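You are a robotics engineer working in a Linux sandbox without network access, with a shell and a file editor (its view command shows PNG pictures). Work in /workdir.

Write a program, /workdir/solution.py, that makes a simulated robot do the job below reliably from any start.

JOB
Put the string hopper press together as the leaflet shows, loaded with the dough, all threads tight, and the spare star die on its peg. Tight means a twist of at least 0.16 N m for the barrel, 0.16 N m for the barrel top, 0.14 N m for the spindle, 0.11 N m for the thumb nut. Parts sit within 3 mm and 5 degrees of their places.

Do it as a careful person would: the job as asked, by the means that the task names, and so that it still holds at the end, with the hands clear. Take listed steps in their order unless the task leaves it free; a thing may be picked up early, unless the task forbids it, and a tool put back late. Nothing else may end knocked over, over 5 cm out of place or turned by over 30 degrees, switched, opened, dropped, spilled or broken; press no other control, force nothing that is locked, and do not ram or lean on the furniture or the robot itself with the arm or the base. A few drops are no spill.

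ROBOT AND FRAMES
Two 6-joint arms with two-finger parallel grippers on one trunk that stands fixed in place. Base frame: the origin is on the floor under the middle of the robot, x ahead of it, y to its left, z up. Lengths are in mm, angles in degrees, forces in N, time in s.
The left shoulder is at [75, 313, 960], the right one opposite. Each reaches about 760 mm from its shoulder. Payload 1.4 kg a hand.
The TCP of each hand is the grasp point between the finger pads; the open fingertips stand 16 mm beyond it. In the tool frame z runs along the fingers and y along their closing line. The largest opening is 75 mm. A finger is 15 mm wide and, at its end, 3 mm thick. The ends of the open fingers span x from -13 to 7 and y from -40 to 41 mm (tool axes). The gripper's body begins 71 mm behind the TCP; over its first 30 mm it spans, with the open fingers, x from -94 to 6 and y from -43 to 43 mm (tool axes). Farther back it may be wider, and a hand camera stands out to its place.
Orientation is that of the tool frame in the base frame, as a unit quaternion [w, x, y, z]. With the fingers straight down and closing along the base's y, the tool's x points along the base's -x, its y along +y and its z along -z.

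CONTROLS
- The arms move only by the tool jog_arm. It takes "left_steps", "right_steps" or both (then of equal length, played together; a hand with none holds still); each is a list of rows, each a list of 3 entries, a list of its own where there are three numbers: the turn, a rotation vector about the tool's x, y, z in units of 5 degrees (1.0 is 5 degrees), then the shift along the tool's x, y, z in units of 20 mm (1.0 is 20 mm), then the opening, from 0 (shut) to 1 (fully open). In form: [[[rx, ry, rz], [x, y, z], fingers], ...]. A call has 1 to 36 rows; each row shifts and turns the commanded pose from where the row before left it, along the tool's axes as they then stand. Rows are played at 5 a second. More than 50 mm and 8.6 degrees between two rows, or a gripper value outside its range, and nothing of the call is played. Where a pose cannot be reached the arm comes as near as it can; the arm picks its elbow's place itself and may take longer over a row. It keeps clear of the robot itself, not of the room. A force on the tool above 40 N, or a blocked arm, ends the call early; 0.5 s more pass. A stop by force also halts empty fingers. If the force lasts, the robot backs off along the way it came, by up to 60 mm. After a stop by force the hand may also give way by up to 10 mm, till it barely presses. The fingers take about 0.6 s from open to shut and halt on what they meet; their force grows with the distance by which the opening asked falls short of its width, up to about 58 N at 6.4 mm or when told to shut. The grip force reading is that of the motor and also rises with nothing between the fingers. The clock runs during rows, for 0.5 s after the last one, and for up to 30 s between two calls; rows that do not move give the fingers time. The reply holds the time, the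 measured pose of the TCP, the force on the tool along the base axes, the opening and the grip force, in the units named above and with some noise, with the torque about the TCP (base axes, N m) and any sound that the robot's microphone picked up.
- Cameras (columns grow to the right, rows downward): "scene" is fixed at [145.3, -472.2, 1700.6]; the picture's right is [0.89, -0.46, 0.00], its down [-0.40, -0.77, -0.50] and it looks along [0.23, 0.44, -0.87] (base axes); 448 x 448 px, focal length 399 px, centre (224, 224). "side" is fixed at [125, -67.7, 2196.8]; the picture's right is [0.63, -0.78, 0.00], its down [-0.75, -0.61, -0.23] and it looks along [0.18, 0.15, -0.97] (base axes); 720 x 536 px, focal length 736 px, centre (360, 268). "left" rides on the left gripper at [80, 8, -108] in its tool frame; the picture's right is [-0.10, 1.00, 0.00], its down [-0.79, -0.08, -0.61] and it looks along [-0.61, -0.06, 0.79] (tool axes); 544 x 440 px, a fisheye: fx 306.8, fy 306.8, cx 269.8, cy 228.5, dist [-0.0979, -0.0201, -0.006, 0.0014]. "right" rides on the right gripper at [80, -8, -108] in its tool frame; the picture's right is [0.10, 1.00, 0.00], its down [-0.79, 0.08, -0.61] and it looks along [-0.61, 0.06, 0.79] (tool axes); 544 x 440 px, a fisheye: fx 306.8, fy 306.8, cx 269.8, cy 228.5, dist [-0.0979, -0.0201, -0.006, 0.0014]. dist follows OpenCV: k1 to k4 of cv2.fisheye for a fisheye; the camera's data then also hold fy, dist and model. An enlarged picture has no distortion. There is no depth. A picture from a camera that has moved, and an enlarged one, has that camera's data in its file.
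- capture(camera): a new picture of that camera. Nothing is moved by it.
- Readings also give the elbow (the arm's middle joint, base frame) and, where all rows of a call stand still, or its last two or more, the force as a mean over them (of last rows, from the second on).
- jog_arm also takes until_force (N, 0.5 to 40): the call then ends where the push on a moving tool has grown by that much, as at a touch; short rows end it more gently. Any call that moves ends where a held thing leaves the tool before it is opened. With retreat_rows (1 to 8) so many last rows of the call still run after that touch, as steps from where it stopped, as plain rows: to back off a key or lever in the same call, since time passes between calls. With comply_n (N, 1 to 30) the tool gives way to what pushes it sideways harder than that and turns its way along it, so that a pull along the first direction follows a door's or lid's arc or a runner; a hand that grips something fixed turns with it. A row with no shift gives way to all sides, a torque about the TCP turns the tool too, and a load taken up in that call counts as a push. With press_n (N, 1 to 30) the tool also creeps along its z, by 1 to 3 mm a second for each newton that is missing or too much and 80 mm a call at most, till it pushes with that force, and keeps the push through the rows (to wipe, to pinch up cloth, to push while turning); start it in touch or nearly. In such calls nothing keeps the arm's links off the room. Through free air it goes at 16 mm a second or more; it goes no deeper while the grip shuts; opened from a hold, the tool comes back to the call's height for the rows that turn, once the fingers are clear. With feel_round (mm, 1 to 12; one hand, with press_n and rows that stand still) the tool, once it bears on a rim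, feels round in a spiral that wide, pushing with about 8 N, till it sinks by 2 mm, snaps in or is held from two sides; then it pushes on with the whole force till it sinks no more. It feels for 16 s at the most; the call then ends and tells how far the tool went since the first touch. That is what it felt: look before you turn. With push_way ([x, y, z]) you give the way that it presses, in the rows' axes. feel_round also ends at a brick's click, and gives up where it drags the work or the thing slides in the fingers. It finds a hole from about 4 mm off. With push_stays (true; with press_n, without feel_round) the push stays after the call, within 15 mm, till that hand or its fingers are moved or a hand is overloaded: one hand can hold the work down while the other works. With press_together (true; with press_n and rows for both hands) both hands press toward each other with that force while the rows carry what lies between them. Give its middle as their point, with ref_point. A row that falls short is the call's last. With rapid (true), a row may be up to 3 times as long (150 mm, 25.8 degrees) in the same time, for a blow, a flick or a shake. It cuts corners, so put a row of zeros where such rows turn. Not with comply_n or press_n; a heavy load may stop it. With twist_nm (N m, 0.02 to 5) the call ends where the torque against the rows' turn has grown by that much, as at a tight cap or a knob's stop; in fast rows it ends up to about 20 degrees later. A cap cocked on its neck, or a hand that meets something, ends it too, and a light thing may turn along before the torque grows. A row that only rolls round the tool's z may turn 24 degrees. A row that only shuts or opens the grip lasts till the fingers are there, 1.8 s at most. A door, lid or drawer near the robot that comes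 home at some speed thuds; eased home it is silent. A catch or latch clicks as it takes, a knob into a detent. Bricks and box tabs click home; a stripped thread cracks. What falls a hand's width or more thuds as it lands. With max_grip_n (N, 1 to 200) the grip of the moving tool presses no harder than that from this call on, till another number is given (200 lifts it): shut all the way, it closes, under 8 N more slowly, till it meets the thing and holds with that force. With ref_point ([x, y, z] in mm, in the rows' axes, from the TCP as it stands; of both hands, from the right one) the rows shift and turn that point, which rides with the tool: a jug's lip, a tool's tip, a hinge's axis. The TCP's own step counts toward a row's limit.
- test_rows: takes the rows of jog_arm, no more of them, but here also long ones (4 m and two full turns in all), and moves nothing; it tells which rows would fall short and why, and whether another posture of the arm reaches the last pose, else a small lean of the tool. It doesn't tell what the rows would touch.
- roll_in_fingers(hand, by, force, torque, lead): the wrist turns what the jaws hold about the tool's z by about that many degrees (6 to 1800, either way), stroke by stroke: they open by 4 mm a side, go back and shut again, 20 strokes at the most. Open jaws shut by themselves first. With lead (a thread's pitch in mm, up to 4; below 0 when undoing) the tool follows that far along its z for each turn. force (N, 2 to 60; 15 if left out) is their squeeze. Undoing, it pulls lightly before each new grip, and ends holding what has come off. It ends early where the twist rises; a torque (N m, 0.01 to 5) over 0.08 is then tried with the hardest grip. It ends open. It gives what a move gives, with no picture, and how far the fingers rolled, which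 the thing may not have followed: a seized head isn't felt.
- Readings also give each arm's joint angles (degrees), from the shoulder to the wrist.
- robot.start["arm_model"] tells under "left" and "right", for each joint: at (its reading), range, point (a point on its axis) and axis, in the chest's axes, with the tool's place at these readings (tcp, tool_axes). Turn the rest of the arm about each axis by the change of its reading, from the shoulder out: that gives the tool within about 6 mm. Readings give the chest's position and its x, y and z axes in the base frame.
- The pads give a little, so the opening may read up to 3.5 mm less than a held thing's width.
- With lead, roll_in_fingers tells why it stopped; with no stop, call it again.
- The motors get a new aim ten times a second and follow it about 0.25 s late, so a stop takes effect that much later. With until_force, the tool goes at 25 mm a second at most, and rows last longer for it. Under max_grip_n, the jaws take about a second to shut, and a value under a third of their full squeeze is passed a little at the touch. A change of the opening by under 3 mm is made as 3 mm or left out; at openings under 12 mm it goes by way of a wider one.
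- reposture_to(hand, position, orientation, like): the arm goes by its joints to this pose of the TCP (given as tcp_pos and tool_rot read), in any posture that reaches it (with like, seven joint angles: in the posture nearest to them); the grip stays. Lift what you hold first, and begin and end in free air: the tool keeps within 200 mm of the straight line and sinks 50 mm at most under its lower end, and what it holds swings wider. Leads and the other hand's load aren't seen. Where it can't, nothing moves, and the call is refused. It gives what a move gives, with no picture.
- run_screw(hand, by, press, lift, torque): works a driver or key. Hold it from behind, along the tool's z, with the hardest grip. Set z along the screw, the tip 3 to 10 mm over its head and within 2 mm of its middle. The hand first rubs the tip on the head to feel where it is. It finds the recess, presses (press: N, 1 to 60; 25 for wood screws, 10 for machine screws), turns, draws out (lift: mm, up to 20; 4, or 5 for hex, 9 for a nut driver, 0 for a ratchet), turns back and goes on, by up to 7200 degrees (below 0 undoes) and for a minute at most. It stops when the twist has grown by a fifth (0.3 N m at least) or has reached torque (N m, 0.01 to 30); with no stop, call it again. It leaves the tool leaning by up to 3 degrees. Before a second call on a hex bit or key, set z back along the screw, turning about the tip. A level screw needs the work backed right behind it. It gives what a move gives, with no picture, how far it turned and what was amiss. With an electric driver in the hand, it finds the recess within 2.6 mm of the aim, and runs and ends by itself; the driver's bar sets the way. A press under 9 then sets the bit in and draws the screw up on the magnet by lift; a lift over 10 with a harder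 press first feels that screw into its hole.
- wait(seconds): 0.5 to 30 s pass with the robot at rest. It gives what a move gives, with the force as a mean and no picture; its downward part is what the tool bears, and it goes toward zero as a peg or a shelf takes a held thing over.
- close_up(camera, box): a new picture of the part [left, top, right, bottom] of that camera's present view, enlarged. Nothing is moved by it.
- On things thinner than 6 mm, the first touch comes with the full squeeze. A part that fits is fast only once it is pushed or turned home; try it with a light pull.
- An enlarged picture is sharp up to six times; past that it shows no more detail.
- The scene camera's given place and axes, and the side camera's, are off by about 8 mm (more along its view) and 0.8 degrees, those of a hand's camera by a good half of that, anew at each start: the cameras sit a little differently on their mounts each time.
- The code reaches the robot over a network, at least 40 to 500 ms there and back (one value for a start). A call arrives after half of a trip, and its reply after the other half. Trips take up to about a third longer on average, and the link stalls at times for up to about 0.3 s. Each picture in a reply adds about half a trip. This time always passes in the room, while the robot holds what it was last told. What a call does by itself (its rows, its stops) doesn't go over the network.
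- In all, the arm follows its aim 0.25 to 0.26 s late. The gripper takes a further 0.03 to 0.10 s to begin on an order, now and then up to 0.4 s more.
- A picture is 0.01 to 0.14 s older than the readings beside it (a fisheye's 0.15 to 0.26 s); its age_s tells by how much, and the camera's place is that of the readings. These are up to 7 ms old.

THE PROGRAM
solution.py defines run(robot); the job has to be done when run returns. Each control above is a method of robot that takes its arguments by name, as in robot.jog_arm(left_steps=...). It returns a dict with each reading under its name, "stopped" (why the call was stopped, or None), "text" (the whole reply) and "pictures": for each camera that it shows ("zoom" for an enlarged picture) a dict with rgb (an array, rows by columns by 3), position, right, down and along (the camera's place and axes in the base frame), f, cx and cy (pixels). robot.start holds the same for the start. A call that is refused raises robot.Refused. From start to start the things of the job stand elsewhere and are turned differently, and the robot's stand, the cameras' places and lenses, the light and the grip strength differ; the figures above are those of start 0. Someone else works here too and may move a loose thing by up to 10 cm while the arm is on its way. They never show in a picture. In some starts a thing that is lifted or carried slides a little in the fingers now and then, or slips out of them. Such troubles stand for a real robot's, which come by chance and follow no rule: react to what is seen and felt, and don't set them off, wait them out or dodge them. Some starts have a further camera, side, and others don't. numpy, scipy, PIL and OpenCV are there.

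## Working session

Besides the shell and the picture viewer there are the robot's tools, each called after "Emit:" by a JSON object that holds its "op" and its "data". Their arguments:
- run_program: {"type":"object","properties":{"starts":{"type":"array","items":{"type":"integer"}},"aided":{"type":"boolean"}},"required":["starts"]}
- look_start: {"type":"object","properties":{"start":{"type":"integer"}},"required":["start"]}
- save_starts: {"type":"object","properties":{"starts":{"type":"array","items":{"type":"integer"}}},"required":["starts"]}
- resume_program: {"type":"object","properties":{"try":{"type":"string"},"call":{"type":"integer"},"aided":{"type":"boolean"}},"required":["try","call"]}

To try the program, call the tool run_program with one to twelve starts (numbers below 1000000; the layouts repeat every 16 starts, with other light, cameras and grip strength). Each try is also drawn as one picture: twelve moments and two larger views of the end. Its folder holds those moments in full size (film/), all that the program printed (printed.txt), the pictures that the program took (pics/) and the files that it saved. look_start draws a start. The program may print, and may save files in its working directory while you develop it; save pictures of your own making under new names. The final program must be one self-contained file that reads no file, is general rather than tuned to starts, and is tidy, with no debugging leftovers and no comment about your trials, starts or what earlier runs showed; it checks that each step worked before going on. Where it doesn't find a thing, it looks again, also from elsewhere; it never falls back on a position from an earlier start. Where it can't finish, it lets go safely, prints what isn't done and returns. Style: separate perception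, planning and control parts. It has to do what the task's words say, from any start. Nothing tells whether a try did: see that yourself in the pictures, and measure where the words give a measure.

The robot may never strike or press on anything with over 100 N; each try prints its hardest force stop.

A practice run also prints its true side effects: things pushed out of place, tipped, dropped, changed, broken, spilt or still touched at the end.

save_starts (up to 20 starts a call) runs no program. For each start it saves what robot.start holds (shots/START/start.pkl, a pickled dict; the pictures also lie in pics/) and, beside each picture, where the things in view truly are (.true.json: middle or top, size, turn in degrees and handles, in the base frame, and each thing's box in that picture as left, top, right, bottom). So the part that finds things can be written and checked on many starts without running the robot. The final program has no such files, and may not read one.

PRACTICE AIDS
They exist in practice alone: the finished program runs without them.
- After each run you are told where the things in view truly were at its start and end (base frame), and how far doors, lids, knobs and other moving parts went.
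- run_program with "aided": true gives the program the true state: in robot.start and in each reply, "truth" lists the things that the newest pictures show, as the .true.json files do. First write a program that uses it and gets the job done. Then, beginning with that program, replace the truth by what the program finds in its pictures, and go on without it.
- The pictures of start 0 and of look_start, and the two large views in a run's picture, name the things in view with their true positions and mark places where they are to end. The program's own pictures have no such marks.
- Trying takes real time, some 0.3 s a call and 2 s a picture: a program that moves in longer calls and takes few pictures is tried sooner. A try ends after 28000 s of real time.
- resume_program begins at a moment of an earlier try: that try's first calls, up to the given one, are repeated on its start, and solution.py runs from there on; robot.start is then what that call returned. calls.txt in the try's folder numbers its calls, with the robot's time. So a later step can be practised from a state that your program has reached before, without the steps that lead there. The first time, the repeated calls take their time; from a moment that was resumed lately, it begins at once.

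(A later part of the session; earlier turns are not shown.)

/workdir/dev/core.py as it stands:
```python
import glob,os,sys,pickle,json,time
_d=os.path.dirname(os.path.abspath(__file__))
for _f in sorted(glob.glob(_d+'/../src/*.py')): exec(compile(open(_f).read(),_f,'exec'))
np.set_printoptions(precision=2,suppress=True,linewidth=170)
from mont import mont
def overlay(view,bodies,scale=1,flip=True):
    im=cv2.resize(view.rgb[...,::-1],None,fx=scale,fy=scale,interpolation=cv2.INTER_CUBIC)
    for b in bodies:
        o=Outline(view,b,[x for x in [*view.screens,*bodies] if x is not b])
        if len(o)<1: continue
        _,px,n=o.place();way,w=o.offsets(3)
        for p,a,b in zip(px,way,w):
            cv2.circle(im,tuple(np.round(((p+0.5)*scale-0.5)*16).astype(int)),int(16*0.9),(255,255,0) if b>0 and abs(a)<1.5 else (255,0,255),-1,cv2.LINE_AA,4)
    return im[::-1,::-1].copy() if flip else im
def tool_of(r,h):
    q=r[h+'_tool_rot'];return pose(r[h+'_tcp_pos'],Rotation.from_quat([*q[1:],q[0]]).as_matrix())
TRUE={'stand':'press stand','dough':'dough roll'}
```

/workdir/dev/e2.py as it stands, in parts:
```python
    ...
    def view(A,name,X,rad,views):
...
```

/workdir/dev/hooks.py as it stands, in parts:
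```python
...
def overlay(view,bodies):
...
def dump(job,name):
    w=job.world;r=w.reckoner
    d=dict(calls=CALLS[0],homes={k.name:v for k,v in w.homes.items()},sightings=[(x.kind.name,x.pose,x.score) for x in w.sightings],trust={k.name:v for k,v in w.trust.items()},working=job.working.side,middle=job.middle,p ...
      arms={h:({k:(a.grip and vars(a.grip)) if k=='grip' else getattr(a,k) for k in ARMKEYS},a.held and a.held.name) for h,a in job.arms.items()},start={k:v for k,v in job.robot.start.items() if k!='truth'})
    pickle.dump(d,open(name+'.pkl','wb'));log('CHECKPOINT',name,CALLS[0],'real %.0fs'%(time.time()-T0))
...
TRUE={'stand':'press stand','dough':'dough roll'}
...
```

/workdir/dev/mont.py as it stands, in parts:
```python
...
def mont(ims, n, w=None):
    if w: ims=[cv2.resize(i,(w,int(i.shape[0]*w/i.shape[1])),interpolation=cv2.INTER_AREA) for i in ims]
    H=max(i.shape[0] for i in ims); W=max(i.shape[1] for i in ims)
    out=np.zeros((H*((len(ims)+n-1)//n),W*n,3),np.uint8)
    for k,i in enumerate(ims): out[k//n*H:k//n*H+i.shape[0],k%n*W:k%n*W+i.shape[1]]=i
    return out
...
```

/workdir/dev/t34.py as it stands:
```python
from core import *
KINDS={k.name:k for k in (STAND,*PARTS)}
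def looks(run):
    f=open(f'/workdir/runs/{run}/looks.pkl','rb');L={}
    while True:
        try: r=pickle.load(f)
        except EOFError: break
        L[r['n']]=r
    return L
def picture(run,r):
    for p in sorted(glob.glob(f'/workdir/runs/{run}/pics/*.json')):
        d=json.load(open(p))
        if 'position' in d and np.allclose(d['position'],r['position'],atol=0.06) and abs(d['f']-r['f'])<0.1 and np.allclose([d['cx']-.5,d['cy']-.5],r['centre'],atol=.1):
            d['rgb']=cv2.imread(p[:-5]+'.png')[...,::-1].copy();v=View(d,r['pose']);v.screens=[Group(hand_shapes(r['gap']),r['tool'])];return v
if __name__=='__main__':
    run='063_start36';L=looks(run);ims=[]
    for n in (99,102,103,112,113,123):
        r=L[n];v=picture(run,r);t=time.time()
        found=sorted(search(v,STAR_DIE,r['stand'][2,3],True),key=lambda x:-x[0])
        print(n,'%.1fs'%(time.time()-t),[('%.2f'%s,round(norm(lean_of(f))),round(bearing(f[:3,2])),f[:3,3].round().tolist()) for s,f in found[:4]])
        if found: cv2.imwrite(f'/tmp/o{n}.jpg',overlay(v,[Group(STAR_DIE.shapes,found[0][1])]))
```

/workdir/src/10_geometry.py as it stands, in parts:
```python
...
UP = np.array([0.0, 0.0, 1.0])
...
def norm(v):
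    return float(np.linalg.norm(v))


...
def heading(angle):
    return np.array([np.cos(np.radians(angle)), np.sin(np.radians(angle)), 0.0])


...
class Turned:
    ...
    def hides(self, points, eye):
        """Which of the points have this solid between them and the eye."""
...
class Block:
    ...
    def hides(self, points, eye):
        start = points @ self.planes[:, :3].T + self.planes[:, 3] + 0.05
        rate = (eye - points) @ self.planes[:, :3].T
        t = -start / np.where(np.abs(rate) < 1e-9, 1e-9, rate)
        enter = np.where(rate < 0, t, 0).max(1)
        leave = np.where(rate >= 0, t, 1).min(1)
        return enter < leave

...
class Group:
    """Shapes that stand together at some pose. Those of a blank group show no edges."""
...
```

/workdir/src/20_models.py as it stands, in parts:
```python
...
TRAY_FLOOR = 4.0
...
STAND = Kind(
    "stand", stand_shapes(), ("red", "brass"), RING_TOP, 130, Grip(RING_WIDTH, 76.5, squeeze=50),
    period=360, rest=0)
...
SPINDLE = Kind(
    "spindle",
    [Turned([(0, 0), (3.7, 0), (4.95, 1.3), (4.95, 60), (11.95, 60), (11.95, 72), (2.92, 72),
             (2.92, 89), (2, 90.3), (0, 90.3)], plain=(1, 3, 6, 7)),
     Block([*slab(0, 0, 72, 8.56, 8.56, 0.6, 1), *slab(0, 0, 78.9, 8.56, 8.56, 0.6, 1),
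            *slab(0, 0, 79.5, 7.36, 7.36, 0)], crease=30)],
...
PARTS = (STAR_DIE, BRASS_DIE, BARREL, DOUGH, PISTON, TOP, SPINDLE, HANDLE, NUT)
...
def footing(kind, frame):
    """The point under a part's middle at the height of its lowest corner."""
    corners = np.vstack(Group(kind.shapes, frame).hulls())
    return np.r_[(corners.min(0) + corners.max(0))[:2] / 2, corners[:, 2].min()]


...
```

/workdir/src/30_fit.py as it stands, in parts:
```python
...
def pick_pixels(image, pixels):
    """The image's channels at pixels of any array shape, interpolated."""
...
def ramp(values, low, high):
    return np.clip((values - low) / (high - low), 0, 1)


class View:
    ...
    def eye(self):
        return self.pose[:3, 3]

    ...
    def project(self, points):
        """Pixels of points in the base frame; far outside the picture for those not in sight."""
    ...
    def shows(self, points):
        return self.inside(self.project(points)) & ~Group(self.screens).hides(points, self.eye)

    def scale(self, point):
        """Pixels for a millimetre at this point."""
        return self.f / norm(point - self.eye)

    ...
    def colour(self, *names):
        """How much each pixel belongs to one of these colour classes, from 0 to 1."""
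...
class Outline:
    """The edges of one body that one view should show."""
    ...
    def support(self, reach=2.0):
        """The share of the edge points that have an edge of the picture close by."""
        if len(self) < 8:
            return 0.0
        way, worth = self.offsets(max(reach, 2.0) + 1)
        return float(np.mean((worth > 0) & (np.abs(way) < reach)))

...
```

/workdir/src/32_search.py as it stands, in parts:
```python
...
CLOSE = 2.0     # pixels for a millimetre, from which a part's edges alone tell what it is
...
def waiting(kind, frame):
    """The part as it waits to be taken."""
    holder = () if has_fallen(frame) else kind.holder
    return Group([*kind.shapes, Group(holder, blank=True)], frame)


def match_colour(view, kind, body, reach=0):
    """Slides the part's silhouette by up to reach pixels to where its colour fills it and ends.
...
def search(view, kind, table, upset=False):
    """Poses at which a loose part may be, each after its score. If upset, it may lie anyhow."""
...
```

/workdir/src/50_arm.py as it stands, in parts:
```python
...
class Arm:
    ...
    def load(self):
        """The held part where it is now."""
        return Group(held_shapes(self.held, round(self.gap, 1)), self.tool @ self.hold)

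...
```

```bash
cd /workdir/dev; cat > t40.py <<'E'
from t34 import *
import re
def cases():
    for d in sorted(glob.glob('/workdir/runs/08[01]_*')):
        run=os.path.basename(d);L=looks(run);last=L[max(L)]['truth']
        for l in open(d+'/dev.log'):
            m=re.match(r'\[(\d+)\] (SPOT|ZOOM) (.*)',l)
            if m and 'none' not in l:
                r=L[int(m[1])];yield run,m[2],m[3],r,picture(run,r),last
def ground(view,kind,frame,table,stand):
    foot=footing(kind,frame);body=waiting(kind,frame)
    ring=np.array([heading(a) for a in range(0,360,10)])
    pts=np.vstack([foot*(1,1,0)+UP*(table+TRAY_FLOOR)+(kind.radius+m)*ring for m in (8,16)])
    pts=pts[view.shows(pts)&~Group([body,Group(STAND.shapes,stand)]).hides(pts,view.eye)]
    if not len(pts): return np.nan,np.nan,np.nan,0
    rgb=cv2.GaussianBlur(view.rgb.astype(np.float32),(0,0),0.8)+4
    c=pick_pixels(rgb,view.project(pts));v=c.max(1);s=1-c.min(1)/v
    g=pick_pixels(view.colour('green'),view.project(pts))[:,0]
    return np.mean(np.maximum(g,ramp(v,150,120)*ramp(s,.45,.35))),np.percentile(v,80),np.percentile(s,80),len(pts)
if __name__=='__main__':
    R=[]
    for run,what,name,r,v,T in cases():
        if v is None: print('no pic',run,what,name);continue
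        table=r['stand'][2,3]
        for kind in (PARTS if what=='SPOT' else [KINDS[name]]):
            t=T.get(TRUE.get(kind.name,kind.name))
            found=search(v,kind,table)
            if what=='ZOOM' and not found: R.append((run,what,name,r['n'],kind.name,0,0,0,0,(np.nan,)*4,0,np.eye(4)))
            for s,f in found:
                body=waiting(kind,f);o=Outline(v,body,v.screens)
                R.append((run,what,name,r['n'],kind.name,s,norm(footing(kind,f)[:2]-t['centre'][:2]),match_colour(v,kind,body,1)[0],o.support(2 if v.scale(body.position)>CLOSE else 1.2),ground(v,kind,f,table,r['stand']),norm(f[:3,3]-v.eye),f))
    pickle.dump(R,open('/tmp/R.pkl','wb'))
E
time python3 t40.py; python3 - <<'E'
import pickle,numpy as np
R=pickle.load(open('/tmp/R.pkl','rb'))
kinds=sorted({r[4] for r in R})
print('zooms')
for k in kinds:
    B={}
    for r in R:
        if r[1]=='ZOOM' and r[4]==k:
            if r[5]>=B.get((r[0],r[3]),[0]*6)[5]: B[r[0],r[3]]=r
    print(k,' '.join('%.2f(c%.2f e%.2f g%.2f)'%(r[5],r[7],r[8],r[9][0]) for r in sorted(B.values(),key=lambda r:r[5])[:5]),len(B))
print('spots true: ground min, v80 max, s80 max')
for k in kinds:
    G=np.array([r[9] for r in R if r[1]=='SPOT' and r[4]==k and r[6]<25 and r[5]>0.25])
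    print(k,len(G),np.sort(G[:,0])[:5].round(2),np.percentile(G[:,1],[50,90,100]).round(),np.percentile(G[:,2],[50,90,100]).round(2))
print('false')
for r in sorted(R,key=lambda r:-r[5]):
    if r[6]>=25 and r[5]>0.42: print(r[0],r[2],r[3],r[4],'%.2f'%r[5],'g',np.round(r[9],2),round(r[10]),r[11][:2,3].round())
E
```

```text
zooms
barrel 0.84(c0.90 e0.84 g1.00) 0.84(c0.90 e0.84 g1.00) 0.86(c0.92 e0.86 g1.00) 0.86(c0.91 e0.86 g1.00) 0.86(c0.89 e0.86 g1.00) 12
barrel top 0.84(c0.97 e0.84 g1.00) 0.85(c0.97 e0.85 g0.83) 0.85(c0.97 e0.85 g1.00) 0.87(c0.97 e0.87 g0.96) 0.88(c0.96 e0.88 g1.00) 12
brass die 0.85(c0.92 e0.85 g1.00) 0.93(c0.93 e1.00 g1.00) 0.94(c0.91 e0.94 g1.00) 0.96(c0.92 e0.96 g1.00) 0.97(c0.90 e0.97 g1.00) 9
cross handle 0.41(c0.71 e0.57 g0.86) 0.41(c0.72 e0.56 g0.86) 0.61(c0.82 e0.61 g0.89) 0.90(c0.80 e0.90 g0.88) 0.93(c0.89 e0.93 g0.91) 11
dough 0.79(c0.98 e0.79 g1.00) 0.80(c0.84 e0.80 g1.00) 0.86(c0.98 e0.86 g1.00) 0.87(c0.98 e0.87 g1.00) 0.89(c0.95 e0.89 g1.00) 11
piston 0.71(c0.91 e0.71 g1.00) 0.72(c0.92 e0.72 g1.00) 0.72(c0.92 e0.72 g1.00) 0.73(c0.97 e0.73 g1.00) 0.73(c0.96 e0.73 g1.00) 15
spindle 0.37(c0.68 e0.37 g1.00) 0.39(c0.66 e0.39 g1.00) 0.42(c0.67 e0.42 g1.00) 0.46(c0.64 e0.46 g1.00) 0.48(c0.72 e0.48 g1.00) 21
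star die 0.85(c0.94 e0.85 g1.00) 0.87(c0.94 e0.87 g1.00) 0.88(c0.94 e0.88 g1.00) 0.90(c0.94 e0.90 g1.00) 0.93(c0.94 e0.93 g1.00) 7
thumb nut 0.81(c0.93 e0.87 g1.00) 0.82(c0.94 e0.87 g0.99) 0.85(c0.94 e0.91 g0.97) 0.89(c0.95 e0.89 g1.00) 0.92(c0.93 e0.92 g1.00) 13
spots true: ground min, v80 max, s80 max
barrel 87 [0.93 0.94 0.95 0.97 0.97] [69. 90. 98.] [0.08 0.13 0.22]
barrel top 98 [0.75 0.77 0.79 0.81 0.81] [ 70.  84. 231.] [0.09 0.16 0.18]
brass die 106 [0.88 0.89 0.9  0.9  0.9 ] [ 75.  90. 107.] [0.08 0.13 0.18]
cross handle 194 [0.63 0.64 0.64 0.65 0.66] [ 79.  97. 115.] [0.09 0.35 0.73]
dough 83 [0.59 0.67 0.67 0.72 0.72] [ 69. 102. 126.] [0.09 0.41 0.64]
piston 75 [0.96 0.97 0.97 0.98 0.99] [ 70.  90. 104.] [0.06 0.1  0.16]
spindle 63 [0.52 0.54 0.56 0.62 0.62] [ 73. 108. 117.] [0.06 0.46 0.72]
star die 87 [0.97 0.98 0.98 0.98 0.99] [ 69.  82. 106.] [0.06 0.09 0.13]
thumb nut 48 [0.95 0.98 0.98 0.98 0.98] [ 68.  92. 104.] [0.05 0.12 0.17]
false
080_start115 thumb nut 75 thumb nut 1.00 g [ 1.   95.14  0.1  72.  ] 360 [ 465. -258.]
080_start115 thumb nut 83 thumb nut 0.97 g [ 1.   94.48  0.1  66.  ] 379 [ 467. -256.]
080_start134 spindle 63 spindle 0.96 g [1.000e+00 7.246e+01 4.000e-02 6.300e+01] 409 [ 574. -197.]
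080_start136 dough 28 dough 0.96 g [1.000e+00 7.109e+01 7.000e-02 5.400e+01] 436 [602. 416.]
080_start115 cross handle 74 cross handle 0.95 g [  0.85 105.32   0.11  66.  ] 394 [ 535. -197.]
080_start139 dough 28 dough 0.95 g [ 1.   76.37  0.09 54.  ] 404 [524. 510.]
080_start115 cross handle 74 cross handle 0.95 g [  0.85 105.32   0.11  66.  ] 394 [ 535. -197.]
080_start136 cross handle 70 cross handle 0.93 g [9.1000e-01 1.0405e+02 6.0000e-02 6.6000e+01] 367 [ 490. -180.]
080_start136 cross handle 70 cross handle 0.93 g [9.1000e-01 1.0405e+02 6.0000e-02 6.6000e+01] 367 [ 490. -180.]
080_start132 left 1 24 brass die 0.93 g [ 1.   76.8   0.16 72.  ] 348 [347. 369.]
080_start134 spindle 71 spindle 0.93 g [1.00e+00 7.89e+01 3.00e-02 6.10e+01] 428 [ 575. -197.]
080_start134 right 4 77 piston 0.93 g [1.000e+00 6.894e+01 2.000e-02 3.300e+01] 353 [417. -99.]
080_start136 barrel 67 barrel 0.91 g [9.8000e-01 1.0085e+02 7.0000e-02 5.4000e+01] 416 [ 574. -134.]
080_start132 barrel top 21 barrel top 0.90 g [ 1.   81.2   0.17 47.  ] 379 [506. 385.]
080_start132 left 1 24 star die 0.90 g [  1.   104.66   0.19  72.  ] 359 [339. 472.]
080_start138 right 2 67 dough 0.88 g [1.00e+00 7.58e+01 3.00e-02 5.20e+01] 355 [ 391. -248.]
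080_start132 left 4 33 star die 0.87 g [ 1.   83.14  0.19 40.  ] 428 [345. 473.]
080_start132 right 4 75 star die 0.87 g [9.700e-01 9.268e+01 9.000e-02 5.600e+01] 611 [339. 468.]
080_start132 left 2 27 star die 0.87 g [ 0.98 96.03  0.19 65.  ] 387 [342. 472.]
080_start115 barrel 71 barrel 0.86 g [1.000e+00 9.017e+01 9.000e-02 5.400e+01] 449 [ 612. -141.]
080_start113 right 0 57 star die 0.85 g [ 1.   68.25  0.08 32.  ] 368 [ 298. -167.]
080_start132 left 3 30 dough 0.84 g [ 1.   59.19  0.15 27.  ] 340 [410. 433.]
080_start136 right 4 85 barrel 0.82 g [ 0.97 64.37  0.1  54.  ] 438 [ 580. -131.]
080_start136 right 3 82 cross handle 0.81 g [8.600e-01 9.477e+01 7.000e-02 7.100e+01] 379 [ 493. -179.]
080_start139 left 1 32 barrel 0.81 g [  1.   105.94   0.11  50.  ] 646 [576. -24.]
080_start132 left 1 24 dough 0.81 g [ 0.99 79.92  0.16 53.  ] 376 [406. 430.]
080_start136 right 2 76 barrel 0.80 g [ 1.   63.59  0.07 54.  ] 416 [ 577. -134.]
080_start132 dough 20 dough 0.80 g [  1.   111.77   0.17  59.  ] 356 [408. 433.]
080_start136 cross handle 70 cross handle 0.80 g [9.2000e-01 1.0235e+02 6.0000e-02 6.3000e+01] 371 [ 492. -179.]
080_start139 left 0 25 dough 0.80 g [ 1.   77.83  0.09 54.  ] 398 [521. 509.]
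080_start132 right 1 65 brass die 0.80 g [9.700e-01 6.357e+01 5.000e-02 5.600e+01] 648 [343. 359.]
080_start136 right 0 66 cross handle 0.80 g [8.700e-01 8.478e+01 7.000e-02 7.200e+01] 372 [ 492. -179.]
080_start136 right 3 82 cross handle 0.79 g [8.700e-01 9.485e+01 7.000e-02 7.100e+01] 378 [ 493. -179.]
080_start136 right 0 66 cross handle 0.79 g [8.700e-01 8.502e+01 7.000e-02 7.200e+01] 372 [ 492. -179.]
080_start115 right 2 81 piston 0.79 g [ 1.   59.28  0.11 72.  ] 362 [ 458. -151.]
080_start136 right 4 85 star die 0.79 g [9.70e-01 8.03e+01 8.00e-02 5.50e+01] 607 [418. 399.]
080_start136 right 4 85 piston 0.78 g [1.000e+00 6.505e+01 6.000e-02 7.200e+01] 353 [ 421. -121.]
080_start136 right 3 82 barrel 0.78 g [9.800e-01 8.562e+01 7.000e-02 5.400e+01] 431 [ 578. -131.]
080_start136 right 4 85 cross handle 0.78 g [ 0.85 72.16  0.09 72.  ] 394 [ 495. -176.]
080_start136 right 1 73 cross handle 0.78 g [ 0.84 88.16  0.09 72.  ] 412 [ 493. -179.]
080_start136 left 1 32 barrel top 0.78 g [ 0.95 68.28  0.09 62.  ] 421 [505. 381.]
080_start115 right 4 89 piston 0.78 g [ 1.   77.79  0.11 72.  ] 370 [ 460. -147.]
080_start132 left 2 27 dough 0.77 g [ 0.99 89.27  0.16 54.  ] 379 [409. 431.]
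080_start139 left 4 41 dough 0.77 g [ 1.   79.45  0.08 54.  ] 471 [524. 510.]
080_start134 right 1 67 thumb nut 0.77 g [9.600e-01 6.862e+01 4.000e-02 7.200e+01] 374 [ 420. -206.]
080_start136 right 4 85 cross handle 0.77 g [ 0.85 72.17  0.09 72.  ] 394 [ 495. -176.]
080_start139 left 0 25 barrel 0.76 g [ 1.   95.58  0.12 52.  ] 609 [575. -22.]
080_start132 right 2 68 barrel top 0.76 g [ 0.97 62.98  0.08 52.  ] 604 [502. 375.]
080_start134 right 0 60 thumb nut 0.76 g [1.000e+00 5.216e+01 4.000e-02 7.200e+01] 345 [ 420. -205.]
080_start136 right 1 73 thumb nut 0.75 g [9.70e-01 8.32e+01 6.00e-02 6.90e+01] 376 [ 414. -230.]
080_start136 right 0 66 barrel 0.75 g [1.00e+00 7.92e+01 7.00e-02 5.40e+01] 422 [ 577. -133.]
080_start136 right 1 73 cross handle 0.75 g [ 0.84 88.07  0.09 72.  ] 412 [ 493. -179.]
080_start136 right 2 76 cross handle 0.75 g [ 0.9  67.72  0.08 72.  ] 375 [ 492. -179.]
080_start136 right 2 76 cross handle 0.75 g [ 0.9  68.54  0.08 72.  ] 375 [ 492. -179.]
080_start132 left 4 33 dough 0.75 g [ 1.   84.24  0.18 54.  ] 422 [411. 431.]
080_start136 left 4 41 dough 0.74 g [ 0.99 79.05  0.08 55.  ] 489 [599. 416.]
080_start132 right 2 68 brass die 0.74 g [ 0.92 52.46  0.09 57.  ] 570 [343. 362.]
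080_start132 left 4 33 barrel top 0.74 g [ 1.   79.1   0.19 58.  ] 434 [510. 384.]
080_start136 left 3 38 dough 0.74 g [1.000e+00 7.173e+01 7.000e-02 5.300e+01] 397 [597. 416.]
080_start139 right 0 66 dough 0.74 g [ 0.82 81.17  0.32 55.  ] 768 [516. 504.]
080_start132 right 4 75 barrel top 0.73 g [ 0.97 86.85  0.09 32.  ] 572 [503. 375.]
080_start134 right 4 77 barrel 0.73 g [1.000e+00 7.139e+01 5.000e-02 5.400e+01] 423 [572. -90.]
080_start132 right 0 58 barrel top 0.73 g [ 1.   64.76  0.07 52.  ] 679 [503. 374.]
080_start136 right 4 85 brass die 0.72 g [ 0.9  85.93  0.09 43.  ] 522 [427. 289.]
080_start132 left 0 19 barrel top 0.72 g [ 1.   75.41  0.17 64.  ] 377 [505. 385.]
080_start134 right 4 77 cross handle 0.72 g [8.20e-01 7.78e+01 6.00e-02 5.00e+01] 391 [ 495. -145.]
080_start134 right 4 77 cross handle 0.72 g [8.200e-01 7.741e+01 6.000e-02 5.000e+01] 391 [ 495. -145.]
080_start115 piston 82 piston 0.72 g [  1.   108.28   0.11  72.  ] 358 [ 456. -151.]
080_start136 right 1 73 barrel 0.72 g [9.800e-01 8.142e+01 8.000e-02 5.500e+01] 470 [ 578. -132.]
080_start132 left 0 19 dough 0.72 g [ 1.   97.    0.17 55.  ] 352 [408. 432.]
080_start136 right 3 82 thumb nut 0.71 g [9.700e-01 9.474e+01 6.000e-02 7.200e+01] 348 [ 414. -230.]
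080_start132 left 3 30 barrel top 0.71 g [ 1.   69.    0.18 62.  ] 370 [506. 388.]
080_start115 right 4 89 barrel 0.71 g [ 1.   60.33  0.08 54.  ] 453 [ 616. -134.]
080_start139 left 3 38 barrel 0.71 g [ 1.   70.96  0.12 52.  ] 672 [576. -22.]
080_start113 left 1 26 brass die 0.71 g [  0.22 150.35   0.75  55.  ] 715 [ 511. -270.]
080_start115 right 4 89 thumb nut 0.71 g [ 0.98 73.69  0.09 65.  ] 397 [ 469. -251.]
080_start136 cross handle 70 cross handle 0.71 g [9.5000e-01 1.0243e+02 5.0000e-02 6.0000e+01] 376 [ 495. -178.]
080_start136 left 3 38 barrel top 0.70 g [ 1.   72.38  0.08 63.  ] 362 [507. 383.]
080_start136 right 1 73 star die 0.70 g [9.800e-01 8.663e+01 8.000e-02 5.500e+01] 729 [415. 394.]
080_start137 right 3 71 dough 0.70 g [ 0.92 80.93  0.23 56.  ] 800 [510. 431.]
080_start132 left 2 27 barrel top 0.70 g [ 1.   63.63  0.17 62.  ] 387 [506. 383.]
080_start136 right 2 76 barrel top 0.70 g [ 0.94 70.66  0.11 52.  ] 651 [515. 391.]
080_start132 right 1 65 star die 0.70 g [ 1.   76.12  0.09 55.  ] 740 [337. 465.]
080_start133 left 2 31 brass die 0.70 g [  0.35 120.03   0.77  56.  ] 628 [ 583. -295.]
080_start138 left 2 31 brass die 0.69 g [  0.21 171.92   0.77  56.  ] 640 [ 608. -330.]
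080_start136 left 2 35 barrel 0.69 g [ 1.   77.37  0.09 54.  ] 569 [ 569. -127.]
080_start115 right 0 70 cross handle 0.69 g [ 0.85 63.83  0.12 72.  ] 394 [ 535. -198.]
080_start130 right 3 77 star die 0.69 g [1.000e+00 8.424e+01 3.000e-02 7.200e+01] 369 [ 376. -161.]
080_start132 right 1 65 barrel top 0.69 g [1.00e+00 7.19e+01 7.00e-02 3.60e+01] 692 [502. 373.]
080_start132 left 1 24 barrel top 0.69 g [ 0.99 84.99  0.18 61.  ] 415 [504. 383.]
080_start115 right 2 81 barrel 0.68 g [ 1.   56.01  0.1  54.  ] 439 [ 613. -139.]
080_start115 right 0 70 cross handle 0.68 g [ 0.85 63.84  0.12 72.  ] 394 [ 535. -198.]
080_start113 left 2 29 thumb nut 0.68 g [1.000e+00 9.075e+01 8.000e-02 3.200e+01] 344 [337. 246.]
080_start115 right 0 70 barrel 0.68 g [ 1.   56.54  0.1  54.  ] 446 [ 611. -142.]
080_start115 right 2 81 cross handle 0.68 g [ 0.87 65.98  0.11 72.  ] 396 [ 536. -195.]
080_start136 right 2 76 thumb nut 0.68 g [9.700e-01 6.558e+01 6.000e-02 7.200e+01] 364 [ 414. -231.]
080_start136 right 2 76 dough 0.68 g [ 1.   72.07  0.13 54.  ] 716 [610. 434.]
080_start132 right 3 72 dough 0.67 g [1.000e+00 6.433e+01 3.000e-02 5.600e+01] 785 [404. 420.]
080_start132 right 3 72 barrel top 0.67 g [ 1.   68.11  0.08 49.  ] 747 [502. 372.]
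080_start139 left 1 32 thumb nut 0.67 g [5.0000e-02 1.1797e+02 5.6000e-01 6.0000e+01] 749 [787.   8.]
080_start132 right 1 65 dough 0.67 g [1.000e+00 6.221e+01 3.000e-02 5.600e+01] 714 [404. 422.]
080_start134 right 2 70 thumb nut 0.67 g [9.900e-01 6.024e+01 3.000e-02 6.700e+01] 364 [ 421. -206.]
080_start136 right 2 76 star die 0.67 g [ 1.   69.28  0.07 53.  ] 629 [414. 394.]
080_start115 right 2 81 cross handle 0.67 g [ 0.87 65.94  0.11 72.  ] 396 [ 536. -195.]
080_start136 right 0 66 barrel top 0.66 g [ 0.95 88.54  0.14 53.  ] 733 [516. 391.]
080_start115 right 2 81 thumb nut 0.66 g [ 1.   63.51  0.11 66.  ] 378 [ 467. -256.]
080_start136 right 1 73 barrel top 0.65 g [ 0.99 88.22  0.14 52.  ] 756 [515. 392.]
080_start115 right 0 70 thumb nut 0.65 g [ 1.   62.32  0.11 72.  ] 360 [ 465. -258.]
080_start136 left 0 25 barrel 0.65 g [ 1.   79.8   0.09 53.  ] 634 [ 568. -128.]
080_start139 left 1 32 barrel top 0.64 g [  0.99 106.26   0.13  50.  ] 647 [576. -26.]
080_start136 right 2 76 piston 0.64 g [ 1.   66.73  0.1  51.  ] 646 [417. 407.]
080_start137 right 1 64 thumb nut 0.64 g [  0.   119.41   0.55  60.  ] 638 [745. 104.]
080_start138 right 3 72 star die 0.64 g [1.000e+00 8.124e+01 2.000e-02 7.200e+01] 384 [ 391. -251.]
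080_start115 right 4 89 barrel top 0.64 g [ 0.91 75.93  0.08 52.  ] 649 [659. 322.]
080_start130 right 2 73 dough 0.64 g [1.000e+00 5.509e+01 5.000e-02 3.800e+01] 344 [ 371. -151.]
080_start136 right 0 66 dough 0.64 g [ 0.99 92.69  0.14 56.  ] 791 [609. 430.]
080_start139 right 4 86 dough 0.64 g [1.000e+00 6.656e+01 2.000e-02 1.700e+01] 329 [396. -40.]
080_start136 left 0 25 dough 0.64 g [ 1.   66.38  0.07 54.  ] 430 [598. 415.]
080_start136 right 4 85 dough 0.63 g [ 0.99 88.16  0.15 39.  ] 710 [616. 437.]
080_start136 right 3 82 dough 0.63 g [  0.99 102.98   0.14  54.  ] 862 [608. 430.]
080_start136 right 3 82 barrel top 0.63 g [ 1.   98.71  0.19 52.  ] 810 [515. 392.]
080_start130 left 0 22 barrel top 0.62 g [ 1.   83.08  0.11 47.  ] 652 [ 537. -153.]
080_start136 left 2 35 dough 0.62 g [ 1.   52.18  0.07 49.  ] 442 [598. 415.]
080_start115 right 3 86 thumb nut 0.62 g [ 1.   71.74  0.1  68.  ] 352 [ 463. -260.]
080_start113 left 1 26 thumb nut 0.62 g [ 0.   98.02  0.56 60.  ] 654 [679. -61.]
080_start115 right 1 78 cross handle 0.62 g [ 0.84 65.51  0.11 72.  ] 437 [ 535. -196.]
080_start128 right 3 77 star die 0.62 g [1.000e+00 7.077e+01 7.000e-02 6.700e+01] 375 [ 397. -118.]
080_start133 left 1 28 brass die 0.62 g [  0.35 137.85   0.75  55.  ] 753 [ 595. -318.]
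080_start133 left 4 37 brass die 0.61 g [  0.33 136.54   0.76  57.  ] 586 [ 591. -283.]
080_start139 left 4 41 thumb nut 0.61 g [ 0.   94.95  0.56 60.  ] 642 [785.  22.]
080_start134 cross handle 64 cross handle 0.61 g [9.100e-01 9.271e+01 3.000e-02 6.600e+01] 374 [ 494. -146.]
080_start134 cross handle 64 cross handle 0.61 g [9.100e-01 9.284e+01 3.000e-02 6.600e+01] 374 [ 494. -146.]
080_start115 left 2 35 brass die 0.61 g [  0.29 164.67   0.68  56.  ] 659 [ 651. -242.]
080_start115 right 1 78 cross handle 0.60 g [ 0.84 65.56  0.11 72.  ] 437 [ 535. -196.]
080_start137 left 3 33 thumb nut 0.60 g [5.000e-02 9.488e+01 5.600e-01 6.000e+01] 665 [753.  58.]
080_start134 right 3 74 thumb nut 0.60 g [1.000e+00 6.865e+01 6.000e-02 7.200e+01] 348 [ 420. -206.]
080_start115 left 2 35 brass die 0.60 g [  0.28 165.37   0.67  56.  ] 660 [ 651. -242.]
080_start115 right 4 89 cross handle 0.60 g [ 0.84 82.71  0.11 72.  ] 413 [ 540. -190.]
080_start138 right 0 56 thumb nut 0.60 g [3.000e-02 9.765e+01 5.400e-01 6.000e+01] 607 [772. -41.]
080_start136 right 0 66 cross handle 0.59 g [8.600e-01 8.531e+01 7.000e-02 7.200e+01] 373 [ 493. -179.]
080_start137 right 3 71 star die 0.59 g [1.000e+00 7.945e+01 7.000e-02 6.600e+01] 388 [338. -86.]
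080_start139 left 0 25 barrel top 0.59 g [ 0.99 94.3   0.13 51.  ] 610 [575. -23.]
080_start115 right 1 78 barrel 0.59 g [ 1.   59.58  0.1  54.  ] 494 [ 610. -140.]
080_start132 right 2 68 dough 0.59 g [ 1.   55.21  0.08 29.  ] 353 [358. -48.]
080_start139 left 2 35 thumb nut 0.59 g [1.0000e-02 1.2993e+02 5.5000e-01 6.0000e+01] 624 [776.  15.]
080_start113 left 3 32 barrel top 0.59 g [9.6000e-01 1.0091e+02 9.0000e-02 2.1000e+01] 375 [316. 252.]
080_start136 right 0 66 spindle 0.59 g [1.000e+00 7.519e+01 4.000e-02 6.200e+01] 404 [ 570. -240.]
< truncated lines 169-178 >
...ut 0.57 g [1.0000e-02 1.0143e+02 5.5000e-01 5.4000e+01] 613 [780. -73.]
080_start139 right 2 77 dough 0.57 g [ 0.98 54.34  0.12 56.  ] 693 [514. 504.]
080_start136 left 4 41 dough 0.57 g [  0.91 144.97   0.18  55.  ] 823 [ 553. -507.]
080_start132 left 0 19 barrel 0.57 g [ 1.   95.11  0.15 53.  ] 555 [524. -22.]
080_start132 right 0 58 star die 0.57 g [ 1.   60.89  0.08 72.  ] 369 [359. -47.]
080_start139 left 0 25 thumb nut 0.57 g [6.0000e-02 1.1072e+02 5.6000e-01 6.0000e+01] 693 [780.  10.]
080_start136 left 4 41 dough 0.57 g [  0.91 145.     0.17  55.  ] 825 [ 553. -509.]
080_start132 right 3 72 star die 0.57 g [ 1.   61.46  0.08 64.  ] 409 [358. -50.]
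080_start134 left 1 29 thumb nut 0.57 g [9.0000e-02 1.1379e+02 5.6000e-01 5.9000e+01] 794 [ 775. -117.]
080_start137 left 0 22 thumb nut 0.57 g [  0.   101.02   0.55  60.  ] 620 [752.  70.]
080_start132 right 2 68 dough 0.56 g [7.8000e-01 1.4039e+02 3.0000e-02 5.6000e+01] 605 [ 522. -563.]
080_start135 left 0 19 star die 0.56 g [1.000e+00 8.839e+01 5.000e-02 5.300e+01] 618 [ 403. -202.]
080_start113 right 3 69 star die 0.56 g [ 1.   80.41  0.09 65.  ] 405 [ 299. -169.]
080_start137 left 1 27 thumb nut 0.56 g [ 0.   92.07  0.56 60.  ] 673 [755.  70.]
080_start134 left 3 35 thumb nut 0.56 g [  0.17 113.55   0.55  60.  ] 801 [ 768. -121.]
080_start136 right 3 82 spindle 0.56 g [1.000e+00 8.222e+01 4.000e-02 6.200e+01] 387 [ 571. -239.]
080_start130 right 2 73 barrel top 0.56 g [  0.68 110.82   0.59  31.  ] 860 [579. 625.]
080_start133 right 3 75 star die 0.56 g [1.000e+00 7.122e+01 5.000e-02 6.600e+01] 387 [ 389. -202.]
080_start137 right 2 67 thumb nut 0.56 g [ 0.   84.26  0.56 34.  ] 573 [748.  97.]
080_start115 cross handle 74 cross handle 0.56 g [  0.88 105.68   0.11  62.  ] 397 [ 539. -197.]
080_start128 left 2 32 thumb nut 0.55 g [  0.13 106.86   0.53  60.  ] 668 [ 769. -116.]
080_start115 cross handle 74 cross handle 0.55 g [  0.88 105.7    0.11  62.  ] 397 [ 539. -197.]
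080_start134 right 3 74 star die 0.55 g [1.00e+00 6.95e+01 4.00e-02 6.90e+01] 378 [ 412. -106.]
080_start136 right 3 82 thumb nut 0.55 g [1.000e-02 1.221e+02 5.500e-01 5.800e+01] 657 [795.  65.]
080_start136 left 1 32 dough 0.55 g [ 1.   53.28  0.06 55.  ] 479 [595. 414.]
080_start136 right 1 73 dough 0.55 g [ 0.99 95.73  0.14 55.  ] 822 [610. 432.]
080_start133 dough 24 dough 0.55 g [1.00e+00 6.57e+01 5.00e-02 1.80e+01] 352 [416. 316.]
080_start132 right 1 65 star die 0.54 g [ 1.   64.47  0.08 72.  ] 377 [359. -47.]
080_start134 left 0 22 thumb nut 0.54 g [8.0000e-02 1.2308e+02 5.5000e-01 6.0000e+01] 747 [ 771. -117.]
080_start113 spindle 59 spindle 0.54 g [9.5000e-01 1.0419e+02 8.0000e-02 2.6000e+01] 357 [ 376. -225.]
080_start113 left 0 22 thumb nut 0.53 g [3.000e-02 1.009e+02 5.500e-01 6.000e+01] 605 [677. -59.]
080_start134 right 4 77 spindle 0.53 g [1.000e+00 7.124e+01 3.000e-02 6.000e+01] 449 [ 579. -194.]
080_start132 right 2 68 dough 0.53 g [1.000e+00 5.207e+01 4.000e-02 5.400e+01] 635 [404. 430.]
080_start135 left 0 19 brass die 0.53 g [  0.19 161.67   0.76  55.  ] 772 [ 609. -335.]
080_start136 right 1 73 thumb nut 0.53 g [  0.   118.91   0.55  60.  ] 687 [801.  49.]
080_start130 right 2 73 barrel 0.53 g [  0.87 102.53   0.29  34.  ] 829 [566. 594.]
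080_start135 right 3 72 star die 0.52 g [1.000e+00 6.866e+01 3.000e-02 7.200e+01] 356 [ 409. -218.]
080_start137 right 4 74 thumb nut 0.52 g [  0.   103.22   0.57  60.  ] 570 [749.  96.]
080_start115 left 0 25 brass die 0.52 g [  0.27 155.78   0.72  55.  ] 758 [ 661. -271.]
080_start137 right 1 64 piston 0.52 g [ 0.98 89.58  0.09 61.  ] 754 [375. 478.]
080_start113 left 4 35 brass die 0.52 g [ 0.32 99.59  0.77 38.  ] 541 [ 496. -229.]
080_start138 left 0 22 star die 0.52 g [ 1.  90.8  0.1 56. ] 592 [ 403. -239.]
080_start115 right 3 86 star die 0.52 g [ 1.   70.53  0.11 66.  ] 383 [ 453. -162.]
080_start134 left 4 38 thumb nut 0.51 g [  0.   109.28   0.55  52.  ] 685 [ 781. -119.]
080_start133 left 2 31 thumb nut 0.51 g [ 0.   88.09  0.53 60.  ] 618 [ 738. -155.]
080_start136 left 0 25 brass die 0.51 g [  0.4  136.63   0.72  49.  ] 751 [ 624. -255.]
080_start136 right 0 66 piston 0.51 g [ 0.97 88.45  0.1  60.  ] 732 [416. 409.]
080_start133 right 2 70 brass die 0.51 g [ 0.89 61.23  0.12 59.  ] 572 [482. 223.]
080_start128 right 0 60 piston 0.50 g [ 0.99 74.86  0.11 61.  ] 741 [440. 437.]
080_start139 left 4 41 brass die 0.50 g [ 0.36 96.48  0.75 36.  ] 610 [ 640. -105.]
080_start115 right 2 81 cross handle 0.50 g [ 0.86 66.54  0.11 72.  ] 398 [ 539. -195.]
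080_start139 left 3 38 thumb nut 0.50 g [ 0.13 91.08  0.57 60.  ] 744 [778.  -2.]
080_start136 spindle 78 spindle 0.50 g [1.000e+00 8.116e+01 4.000e-02 6.000e+01] 431 [ 580. -244.]
080_start130 piston 65 piston 0.50 g [  0.71 165.87   0.49  24.  ] 358 [ 460. -206.]
080_start130 right 4 80 barrel top 0.50 g [8.700e-01 7.265e+01 5.000e-02 6.100e+01] 407 [ 528. -158.]
080_start115 right 0 70 cross handle 0.50 g [ 0.86 65.63  0.11 72.  ] 395 [ 538. -198.]
080_start134 right 4 77 spindle 0.50 g [1.000e+00 6.782e+01 3.000e-02 1.800e+01] 347 [401. -85.]
080_start137 right 0 58 piston 0.49 g [ 0.98 82.33  0.09 60.  ] 748 [374. 478.]
080_start132 right 0 58 piston 0.49 g [ 1.   74.81  0.09 60.  ] 758 [337. 480.]
080_start113 left 2 29 thumb nut 0.49 g [  0.   110.71   0.56  60.  ] 546 [677. -50.]
080_start136 right 0 66 star die 0.49 g [9.900e-01 8.418e+01 7.000e-02 5.400e+01] 715 [414. 395.]
080_start132 left 1 24 barrel 0.49 g [  1.   103.73   0.14  54.  ] 585 [522. -25.]
080_start132 left 0 19 dough 0.49 g [  1.   102.76   0.19  23.  ] 359 [344. 465.]
080_start130 right 4 80 thumb nut 0.49 g [1.0000e-02 1.2078e+02 5.0000e-01 5.9000e+01] 577 [ 776. -177.]
080_start137 left 4 36 brass die 0.49 g [  0.22 123.35   0.75  58.  ] 549 [ 547. -121.]
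080_start132 left 0 19 dough 0.49 g [  1.   102.83   0.19  23.  ] 359 [344. 465.]
080_start133 right 4 78 piston 0.49 g [1.000e+00 7.317e+01 3.000e-02 6.000e+01] 620 [423. 340.]
080_start138 left 1 28 brass die 0.49 g [  0.21 123.2    0.78  33.  ] 763 [ 618. -354.]
080_start136 right 3 82 star die 0.49 g [9.700e-01 9.248e+01 8.000e-02 5.500e+01] 796 [414. 391.]
080_start132 left 3 30 barrel 0.49 g [ 1.   72.27  0.15 53.  ] 614 [525. -17.]
080_start136 right 2 76 cross handle 0.49 g [9.000e-01 6.891e+01 7.000e-02 7.200e+01] 378 [ 495. -180.]
080_start136 right 3 82 star die 0.49 g [9.700e-01 9.194e+01 8.000e-02 5.500e+01] 797 [414. 392.]
080_start139 left 3 38 brass die 0.48 g [  0.19 124.73   0.76  48.  ] 810 [ 632. -172.]
080_start130 right 0 63 piston 0.48 g [1.000e+00 7.262e+01 4.000e-02 6.000e+01] 689 [404. 368.]
080_start133 right 4 78 dough 0.48 g [1.000e+00 7.874e+01 5.000e-02 6.000e+01] 355 [ 382. -190.]
080_start132 left 0 19 piston 0.48 g [  1.   102.51   0.2   34.  ] 361 [344. 477.]
080_start132 left 4 33 piston 0.48 g [ 0.93 84.03  0.19 52.  ] 439 [348. 478.]
080_start139 left 1 32 dough 0.48 g [9.2000e-01 2.2031e+02 1.6000e-01 2.1000e+01] 410 [258. 215.]
080_start136 spindle 69 spindle 0.48 g [1.00e+00 8.26e+01 4.00e-02 6.20e+01] 410 [ 579. -240.]
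080_start128 left 2 32 barrel top 0.48 g [ 0.96 73.44  0.09 53.  ] 549 [550. -82.]
080_start136 left 0 25 thumb nut 0.47 g [5.000e-02 1.016e+02 4.900e-01 6.000e+01] 659 [775.  -9.]
080_start138 left 4 37 barrel top 0.47 g [ 0.93 78.3   0.19 30.  ] 363 [407. 162.]
080_start132 left 3 30 star die 0.47 g [ 1.   60.1   0.15 41.  ] 332 [412. 429.]
080_start128 right 2 71 piston 0.47 g [ 1.   55.56  0.1  60.  ] 655 [438. 437.]
080_start128 left 0 22 thumb nut 0.47 g [  0.15 114.99   0.53  60.  ] 739 [ 771. -122.]
080_start138 left 1 28 star die 0.47 g [1.000e+00 9.205e+01 9.000e-02 5.700e+01] 606 [ 401. -240.]
080_start134 right 3 74 spindle 0.47 g [1.000e+00 7.475e+01 3.000e-02 6.300e+01] 387 [ 580. -194.]
080_start128 left 3 35 thumb nut 0.47 g [  0.32 108.99   0.54  60.  ] 795 [ 770. -129.]
080_start133 right 2 70 thumb nut 0.47 g [8.000e-02 8.258e+01 5.200e-01 5.100e+01] 545 [ 749. -105.]
080_start135 left 0 19 dough 0.47 g [1.000e+00 8.977e+01 6.000e-02 5.100e+01] 630 [ 406. -210.]
080_start130 right 1 70 piston 0.46 g [1.000e+00 6.981e+01 5.000e-02 6.000e+01] 701 [405. 367.]
080_start130 right 0 63 dough 0.46 g [1.000e+00 7.028e+01 5.000e-02 5.800e+01] 345 [ 373. -166.]
080_start135 left 1 26 star die 0.46 g [1.000e+00 8.465e+01 5.000e-02 5.600e+01] 634 [ 403. -205.]
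080_start130 left 3 35 brass die 0.46 g [  0.44 126.85   0.71  54.  ] 863 [ 581. -312.]
080_start113 right 4 72 piston 0.46 g [ 0.79 93.1   0.41 28.  ] 352 [ 366. -207.]
080_start137 left 4 36 thumb nut 0.46 g [ 0.   99.26  0.56 60.  ] 587 [754.  82.]
080_start132 right 0 58 star die 0.46 g [ 1.   69.14  0.09 55.  ] 741 [338. 465.]
080_start138 right 0 56 dough 0.46 g [1.000e+00 7.417e+01 2.000e-02 4.800e+01] 362 [ 390. -260.]
080_start138 left 3 34 thumb nut 0.46 g [1.0000e-02 1.2837e+02 5.8000e-01 6.0000e+01] 668 [785. -92.]
080_start134 right 2 70 spindle 0.46 g [1.000e+00 6.832e+01 3.000e-02 6.100e+01] 428 [ 575. -196.]
080_start115 spindle 73 spindle 0.46 g [ 1.   77.86  0.11 60.  ] 432 [ 622. -246.]
080_start134 right 4 77 dough 0.46 g [1.000e+00 6.722e+01 2.000e-02 1.600e+01] 348 [403. -94.]
080_start128 right 1 68 piston 0.46 g [ 1.   63.72  0.11 60.  ] 755 [439. 439.]
080_start137 right 4 74 piston 0.46 g [ 1.   76.93  0.09 60.  ] 628 [375. 483.]
080_start138 right 2 67 thumb nut 0.46 g [  0.   109.57   0.53  60.  ] 570 [775. -46.]
080_start113 right 4 72 thumb nut 0.46 g [ 0.1  53.05  0.5  42.  ] 507 [673. -26.]
080_start130 right 2 73 piston 0.45 g [1.000e+00 5.708e+01 5.000e-02 6.100e+01] 606 [403. 370.]
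080_start134 left 0 22 barrel top 0.45 g [ 1.   92.27  0.12 52.  ] 622 [562. -81.]
080_start134 right 3 74 thumb nut 0.45 g [1.000e-02 1.008e+02 5.300e-01 6.000e+01] 546 [779. -64.]
080_start139 right 0 66 piston 0.45 g [9.900e-01 8.121e+01 4.000e-02 6.000e+01] 737 [396. 484.]
080_start113 left 4 35 thumb nut 0.45 g [1.3000e-01 1.7772e+02 5.6000e-01 5.0000e+01] 511 [696. 126.]
080_start136 left 3 38 brass die 0.45 g [  0.4  135.05   0.72  55.  ] 834 [ 615. -275.]
080_start137 right 3 71 thumb nut 0.45 g [1.0000e-02 1.0565e+02 5.5000e-01 6.0000e+01] 618 [739. 113.]
080_start134 right 1 67 piston 0.45 g [1.000e+00 6.543e+01 6.000e-02 6.000e+01] 738 [417. 440.]
080_start132 right 3 72 barrel top 0.45 g [ 0.96 67.74  0.09 56.  ] 431 [515. -36.]
080_start115 left 3 38 dough 0.45 g [  0.94 110.82   0.18  51.  ] 604 [322. -67.]
080_start113 right 4 72 piston 0.45 g [ 1.   43.67  0.09 61.  ] 599 [310. 356.]
080_start138 left 2 31 star die 0.45 g [9.900e-01 9.718e+01 9.000e-02 6.200e+01] 518 [ 405. -239.]
080_start130 left 1 29 thumb nut 0.45 g [  0.3  106.32   0.49  60.  ] 845 [ 787. -207.]
080_start135 right 4 75 dough 0.45 g [1.000e+00 6.477e+01 3.000e-02 2.700e+01] 358 [ 394. -199.]
080_start133 left 4 37 thumb nut 0.45 g [1.00e-02 9.14e+01 5.20e-01 5.90e+01] 602 [ 741. -153.]
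080_start133 brass die 23 brass die 0.45 g [9.400e-01 7.535e+01 3.000e-02 4.100e+01] 355 [472. 241.]
080_start134 right 4 77 star die 0.45 g [1.000e+00 6.857e+01 2.000e-02 3.100e+01] 343 [ 414. -100.]
080_start138 left 4 37 barrel top 0.45 g [ 1.   97.64  0.14 52.  ] 523 [ 559. -234.]
080_start128 left 3 35 brass die 0.44 g [  0.3  109.42   0.76  54.  ] 805 [ 593. -227.]
080_start139 right 2 77 piston 0.44 g [1.000e+00 6.489e+01 4.000e-02 6.000e+01] 649 [396. 482.]
080_start132 left 0 19 star die 0.44 g [  1.   102.54   0.2   33.  ] 351 [342. 475.]
080_start136 left 1 32 thumb nut 0.44 g [ 0.11 97.36  0.5  43.  ] 711 [775.  -5.]
080_start133 right 1 67 barrel top 0.44 g [9.800e-01 6.458e+01 4.000e-02 5.300e+01] 464 [ 545. -190.]
080_start130 right 3 77 piston 0.44 g [9.900e-01 7.718e+01 4.000e-02 6.000e+01] 759 [402. 364.]
080_start136 left 3 38 barrel 0.44 g [1.000e+00 8.066e+01 8.000e-02 5.300e+01] 681 [ 561. -109.]
080_start136 right 1 73 piston 0.44 g [ 0.96 86.21  0.1  60.  ] 746 [418. 408.]
080_start132 left 3 30 brass die 0.44 g [  0.44 104.54   0.65  54.  ] 729 [ 566. -150.]
080_start137 left 0 22 barrel top 0.44 g [ 0.98 71.03  0.11 52.  ] 567 [499. -40.]
080_start139 right 0 66 star die 0.44 g [1.000e+00 7.308e+01 3.000e-02 7.200e+01] 354 [413. -45.]
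080_start134 left 3 35 barrel top 0.44 g [  0.63 106.79   0.73  52.  ] 786 [ 598. -186.]
080_start113 right 0 57 thumb nut 0.44 g [ 0.1  59.98  0.49 39.  ] 524 [662. -16.]
080_start113 left 2 29 barrel top 0.44 g [ 0.98 75.07  0.12 53.  ] 508 [ 463. -143.]
080_start130 left 2 32 brass die 0.44 g [ 0.73 74.35  0.49 58.  ] 577 [ 549. -149.]
080_start130 left 0 22 thumb nut 0.44 g [  0.31 115.57   0.49  60.  ] 787 [ 777. -206.]
080_start113 right 0 57 spindle 0.43 g [ 1.   73.09  0.08 30.  ] 369 [ 318. -181.]
080_start138 right 4 75 dough 0.43 g [1.00e+00 9.62e+01 3.00e-02 5.70e+01] 359 [ 384. -236.]
080_start132 left 2 27 thumb nut 0.43 g [  0.39 147.55   0.52  60.  ] 556 [ 570. -102.]
080_start132 left 3 30 barrel top 0.43 g [ 0.69 79.93  0.63 52.  ] 704 [ 557. -117.]
080_start136 right 1 73 dough 0.43 g [  0.43 173.     0.5   38.  ] 673 [744. 107.]
080_start136 right 2 76 spindle 0.43 g [1.000e+00 5.829e+01 4.000e-02 6.000e+01] 432 [ 581. -244.]
080_start138 left 2 31 spindle 0.43 g [  1.   149.59   0.17  60.  ] 476 [ 398. -172.]
080_start139 right 1 74 thumb nut 0.43 g [1.0000e-02 1.0826e+02 5.2000e-01 5.8000e+01] 626 [773.  56.]
080_start137 right 1 64 barrel top 0.43 g [ 0.86 76.73  0.11 61.  ] 420 [489. -64.]
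080_start133 left 4 37 barrel top 0.43 g [ 0.9  56.94  0.07 29.  ] 365 [402. 215.]
080_start137 left 2 30 thumb nut 0.43 g [  0.   102.4    0.56  60.  ] 565 [751.  79.]
080_start137 right 1 64 dough 0.43 g [1.000e+00 8.001e+01 6.000e-02 5.400e+01] 365 [333. -95.]
080_start128 left 0 22 barrel top 0.43 g [ 1.   80.2   0.14 52.  ] 614 [550. -87.]
080_start128 right 2 71 dough 0.43 g [  0.79 139.02   0.15  56.  ] 590 [ 508. -564.]
080_start138 piston 58 piston 0.42 g [8.4000e-01 1.1202e+02 8.0000e-02 2.5000e+01] 371 [ 478. -293.]
080_start137 right 0 58 dough 0.42 g [ 1.   71.18  0.08 34.  ] 356 [343. -95.]
080_start128 left 3 35 barrel 0.42 g [ 1.   70.    0.07 53.  ] 662 [546. -68.]
080_start132 left 1 24 brass die 0.42 g [  0.27 186.91   0.6   54.  ] 677 [ 582. -127.]
080_start113 right 4 72 brass die 0.42 g [ 0.14 51.73  0.49 36.  ] 498 [668. -20.]
080_start134 left 3 35 barrel 0.42 g [9.800e-01 8.032e+01 8.000e-02 5.300e+01] 672 [555. -64.]
080_start134 right 0 60 thumb nut 0.42 g [1.000e-02 8.643e+01 5.400e-01 6.000e+01] 575 [787. -71.]
080_start134 right 2 70 piston 0.42 g [ 1.   57.06  0.06 60.  ] 643 [420. 439.]
080_start132 right 4 75 dough 0.42 g [1.000e+00 6.406e+01 5.000e-02 4.100e+01] 585 [405. 423.]
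080_start138 left 2 31 barrel top 0.42 g [ 0.99 93.26  0.14 52.  ] 554 [ 556. -232.]
080_start134 right 0 60 spindle 0.42 g [1.000e+00 5.877e+01 4.000e-02 6.300e+01] 409 [ 574. -197.]
080_start113 left 4 35 thumb nut 0.42 g [  0.   103.54   0.56  60.  ] 536 [680. -44.]
real	3m58.498s
user	3m54.438s
sys	0m1.304s
```

```bash
cd /workdir/dev; cat > t41.py <<'E'
from t40 import *
R=pickle.load(open('/tmp/R.pkl','rb'));B={}
for r in R:
    if r[1]=='ZOOM' and r[4]=='spindle' and r[5]>=B.get((r[0],r[3]),[0]*6)[5]: B[r[0],r[3]]=r
print(' '.join('%.2f'%r[5] for r in sorted(B.values(),key=lambda r:r[5])))
ims=[]
for r in sorted(B.values(),key=lambda r:r[5])[:8]:
    v=picture(r[0],looks(r[0])[r[3]]);im=overlay(v,[waiting(SPINDLE,r[11])]);cv2.putText(im,'%s %d %.2f'%(r[0][9:],r[3],r[5]),(3,16),0,.6,(0,255,255),1);ims.append(im)
cv2.imwrite('/tmp/m.png',mont(ims,4,400))
E
python3 t41.py
```

```text
0.37 0.39 0.42 0.46 0.48 0.49 0.50 0.54 0.57 0.85 0.88 0.92 0.92 0.93 0.95 0.95 0.95 0.96 0.96 0.97 0.99
```

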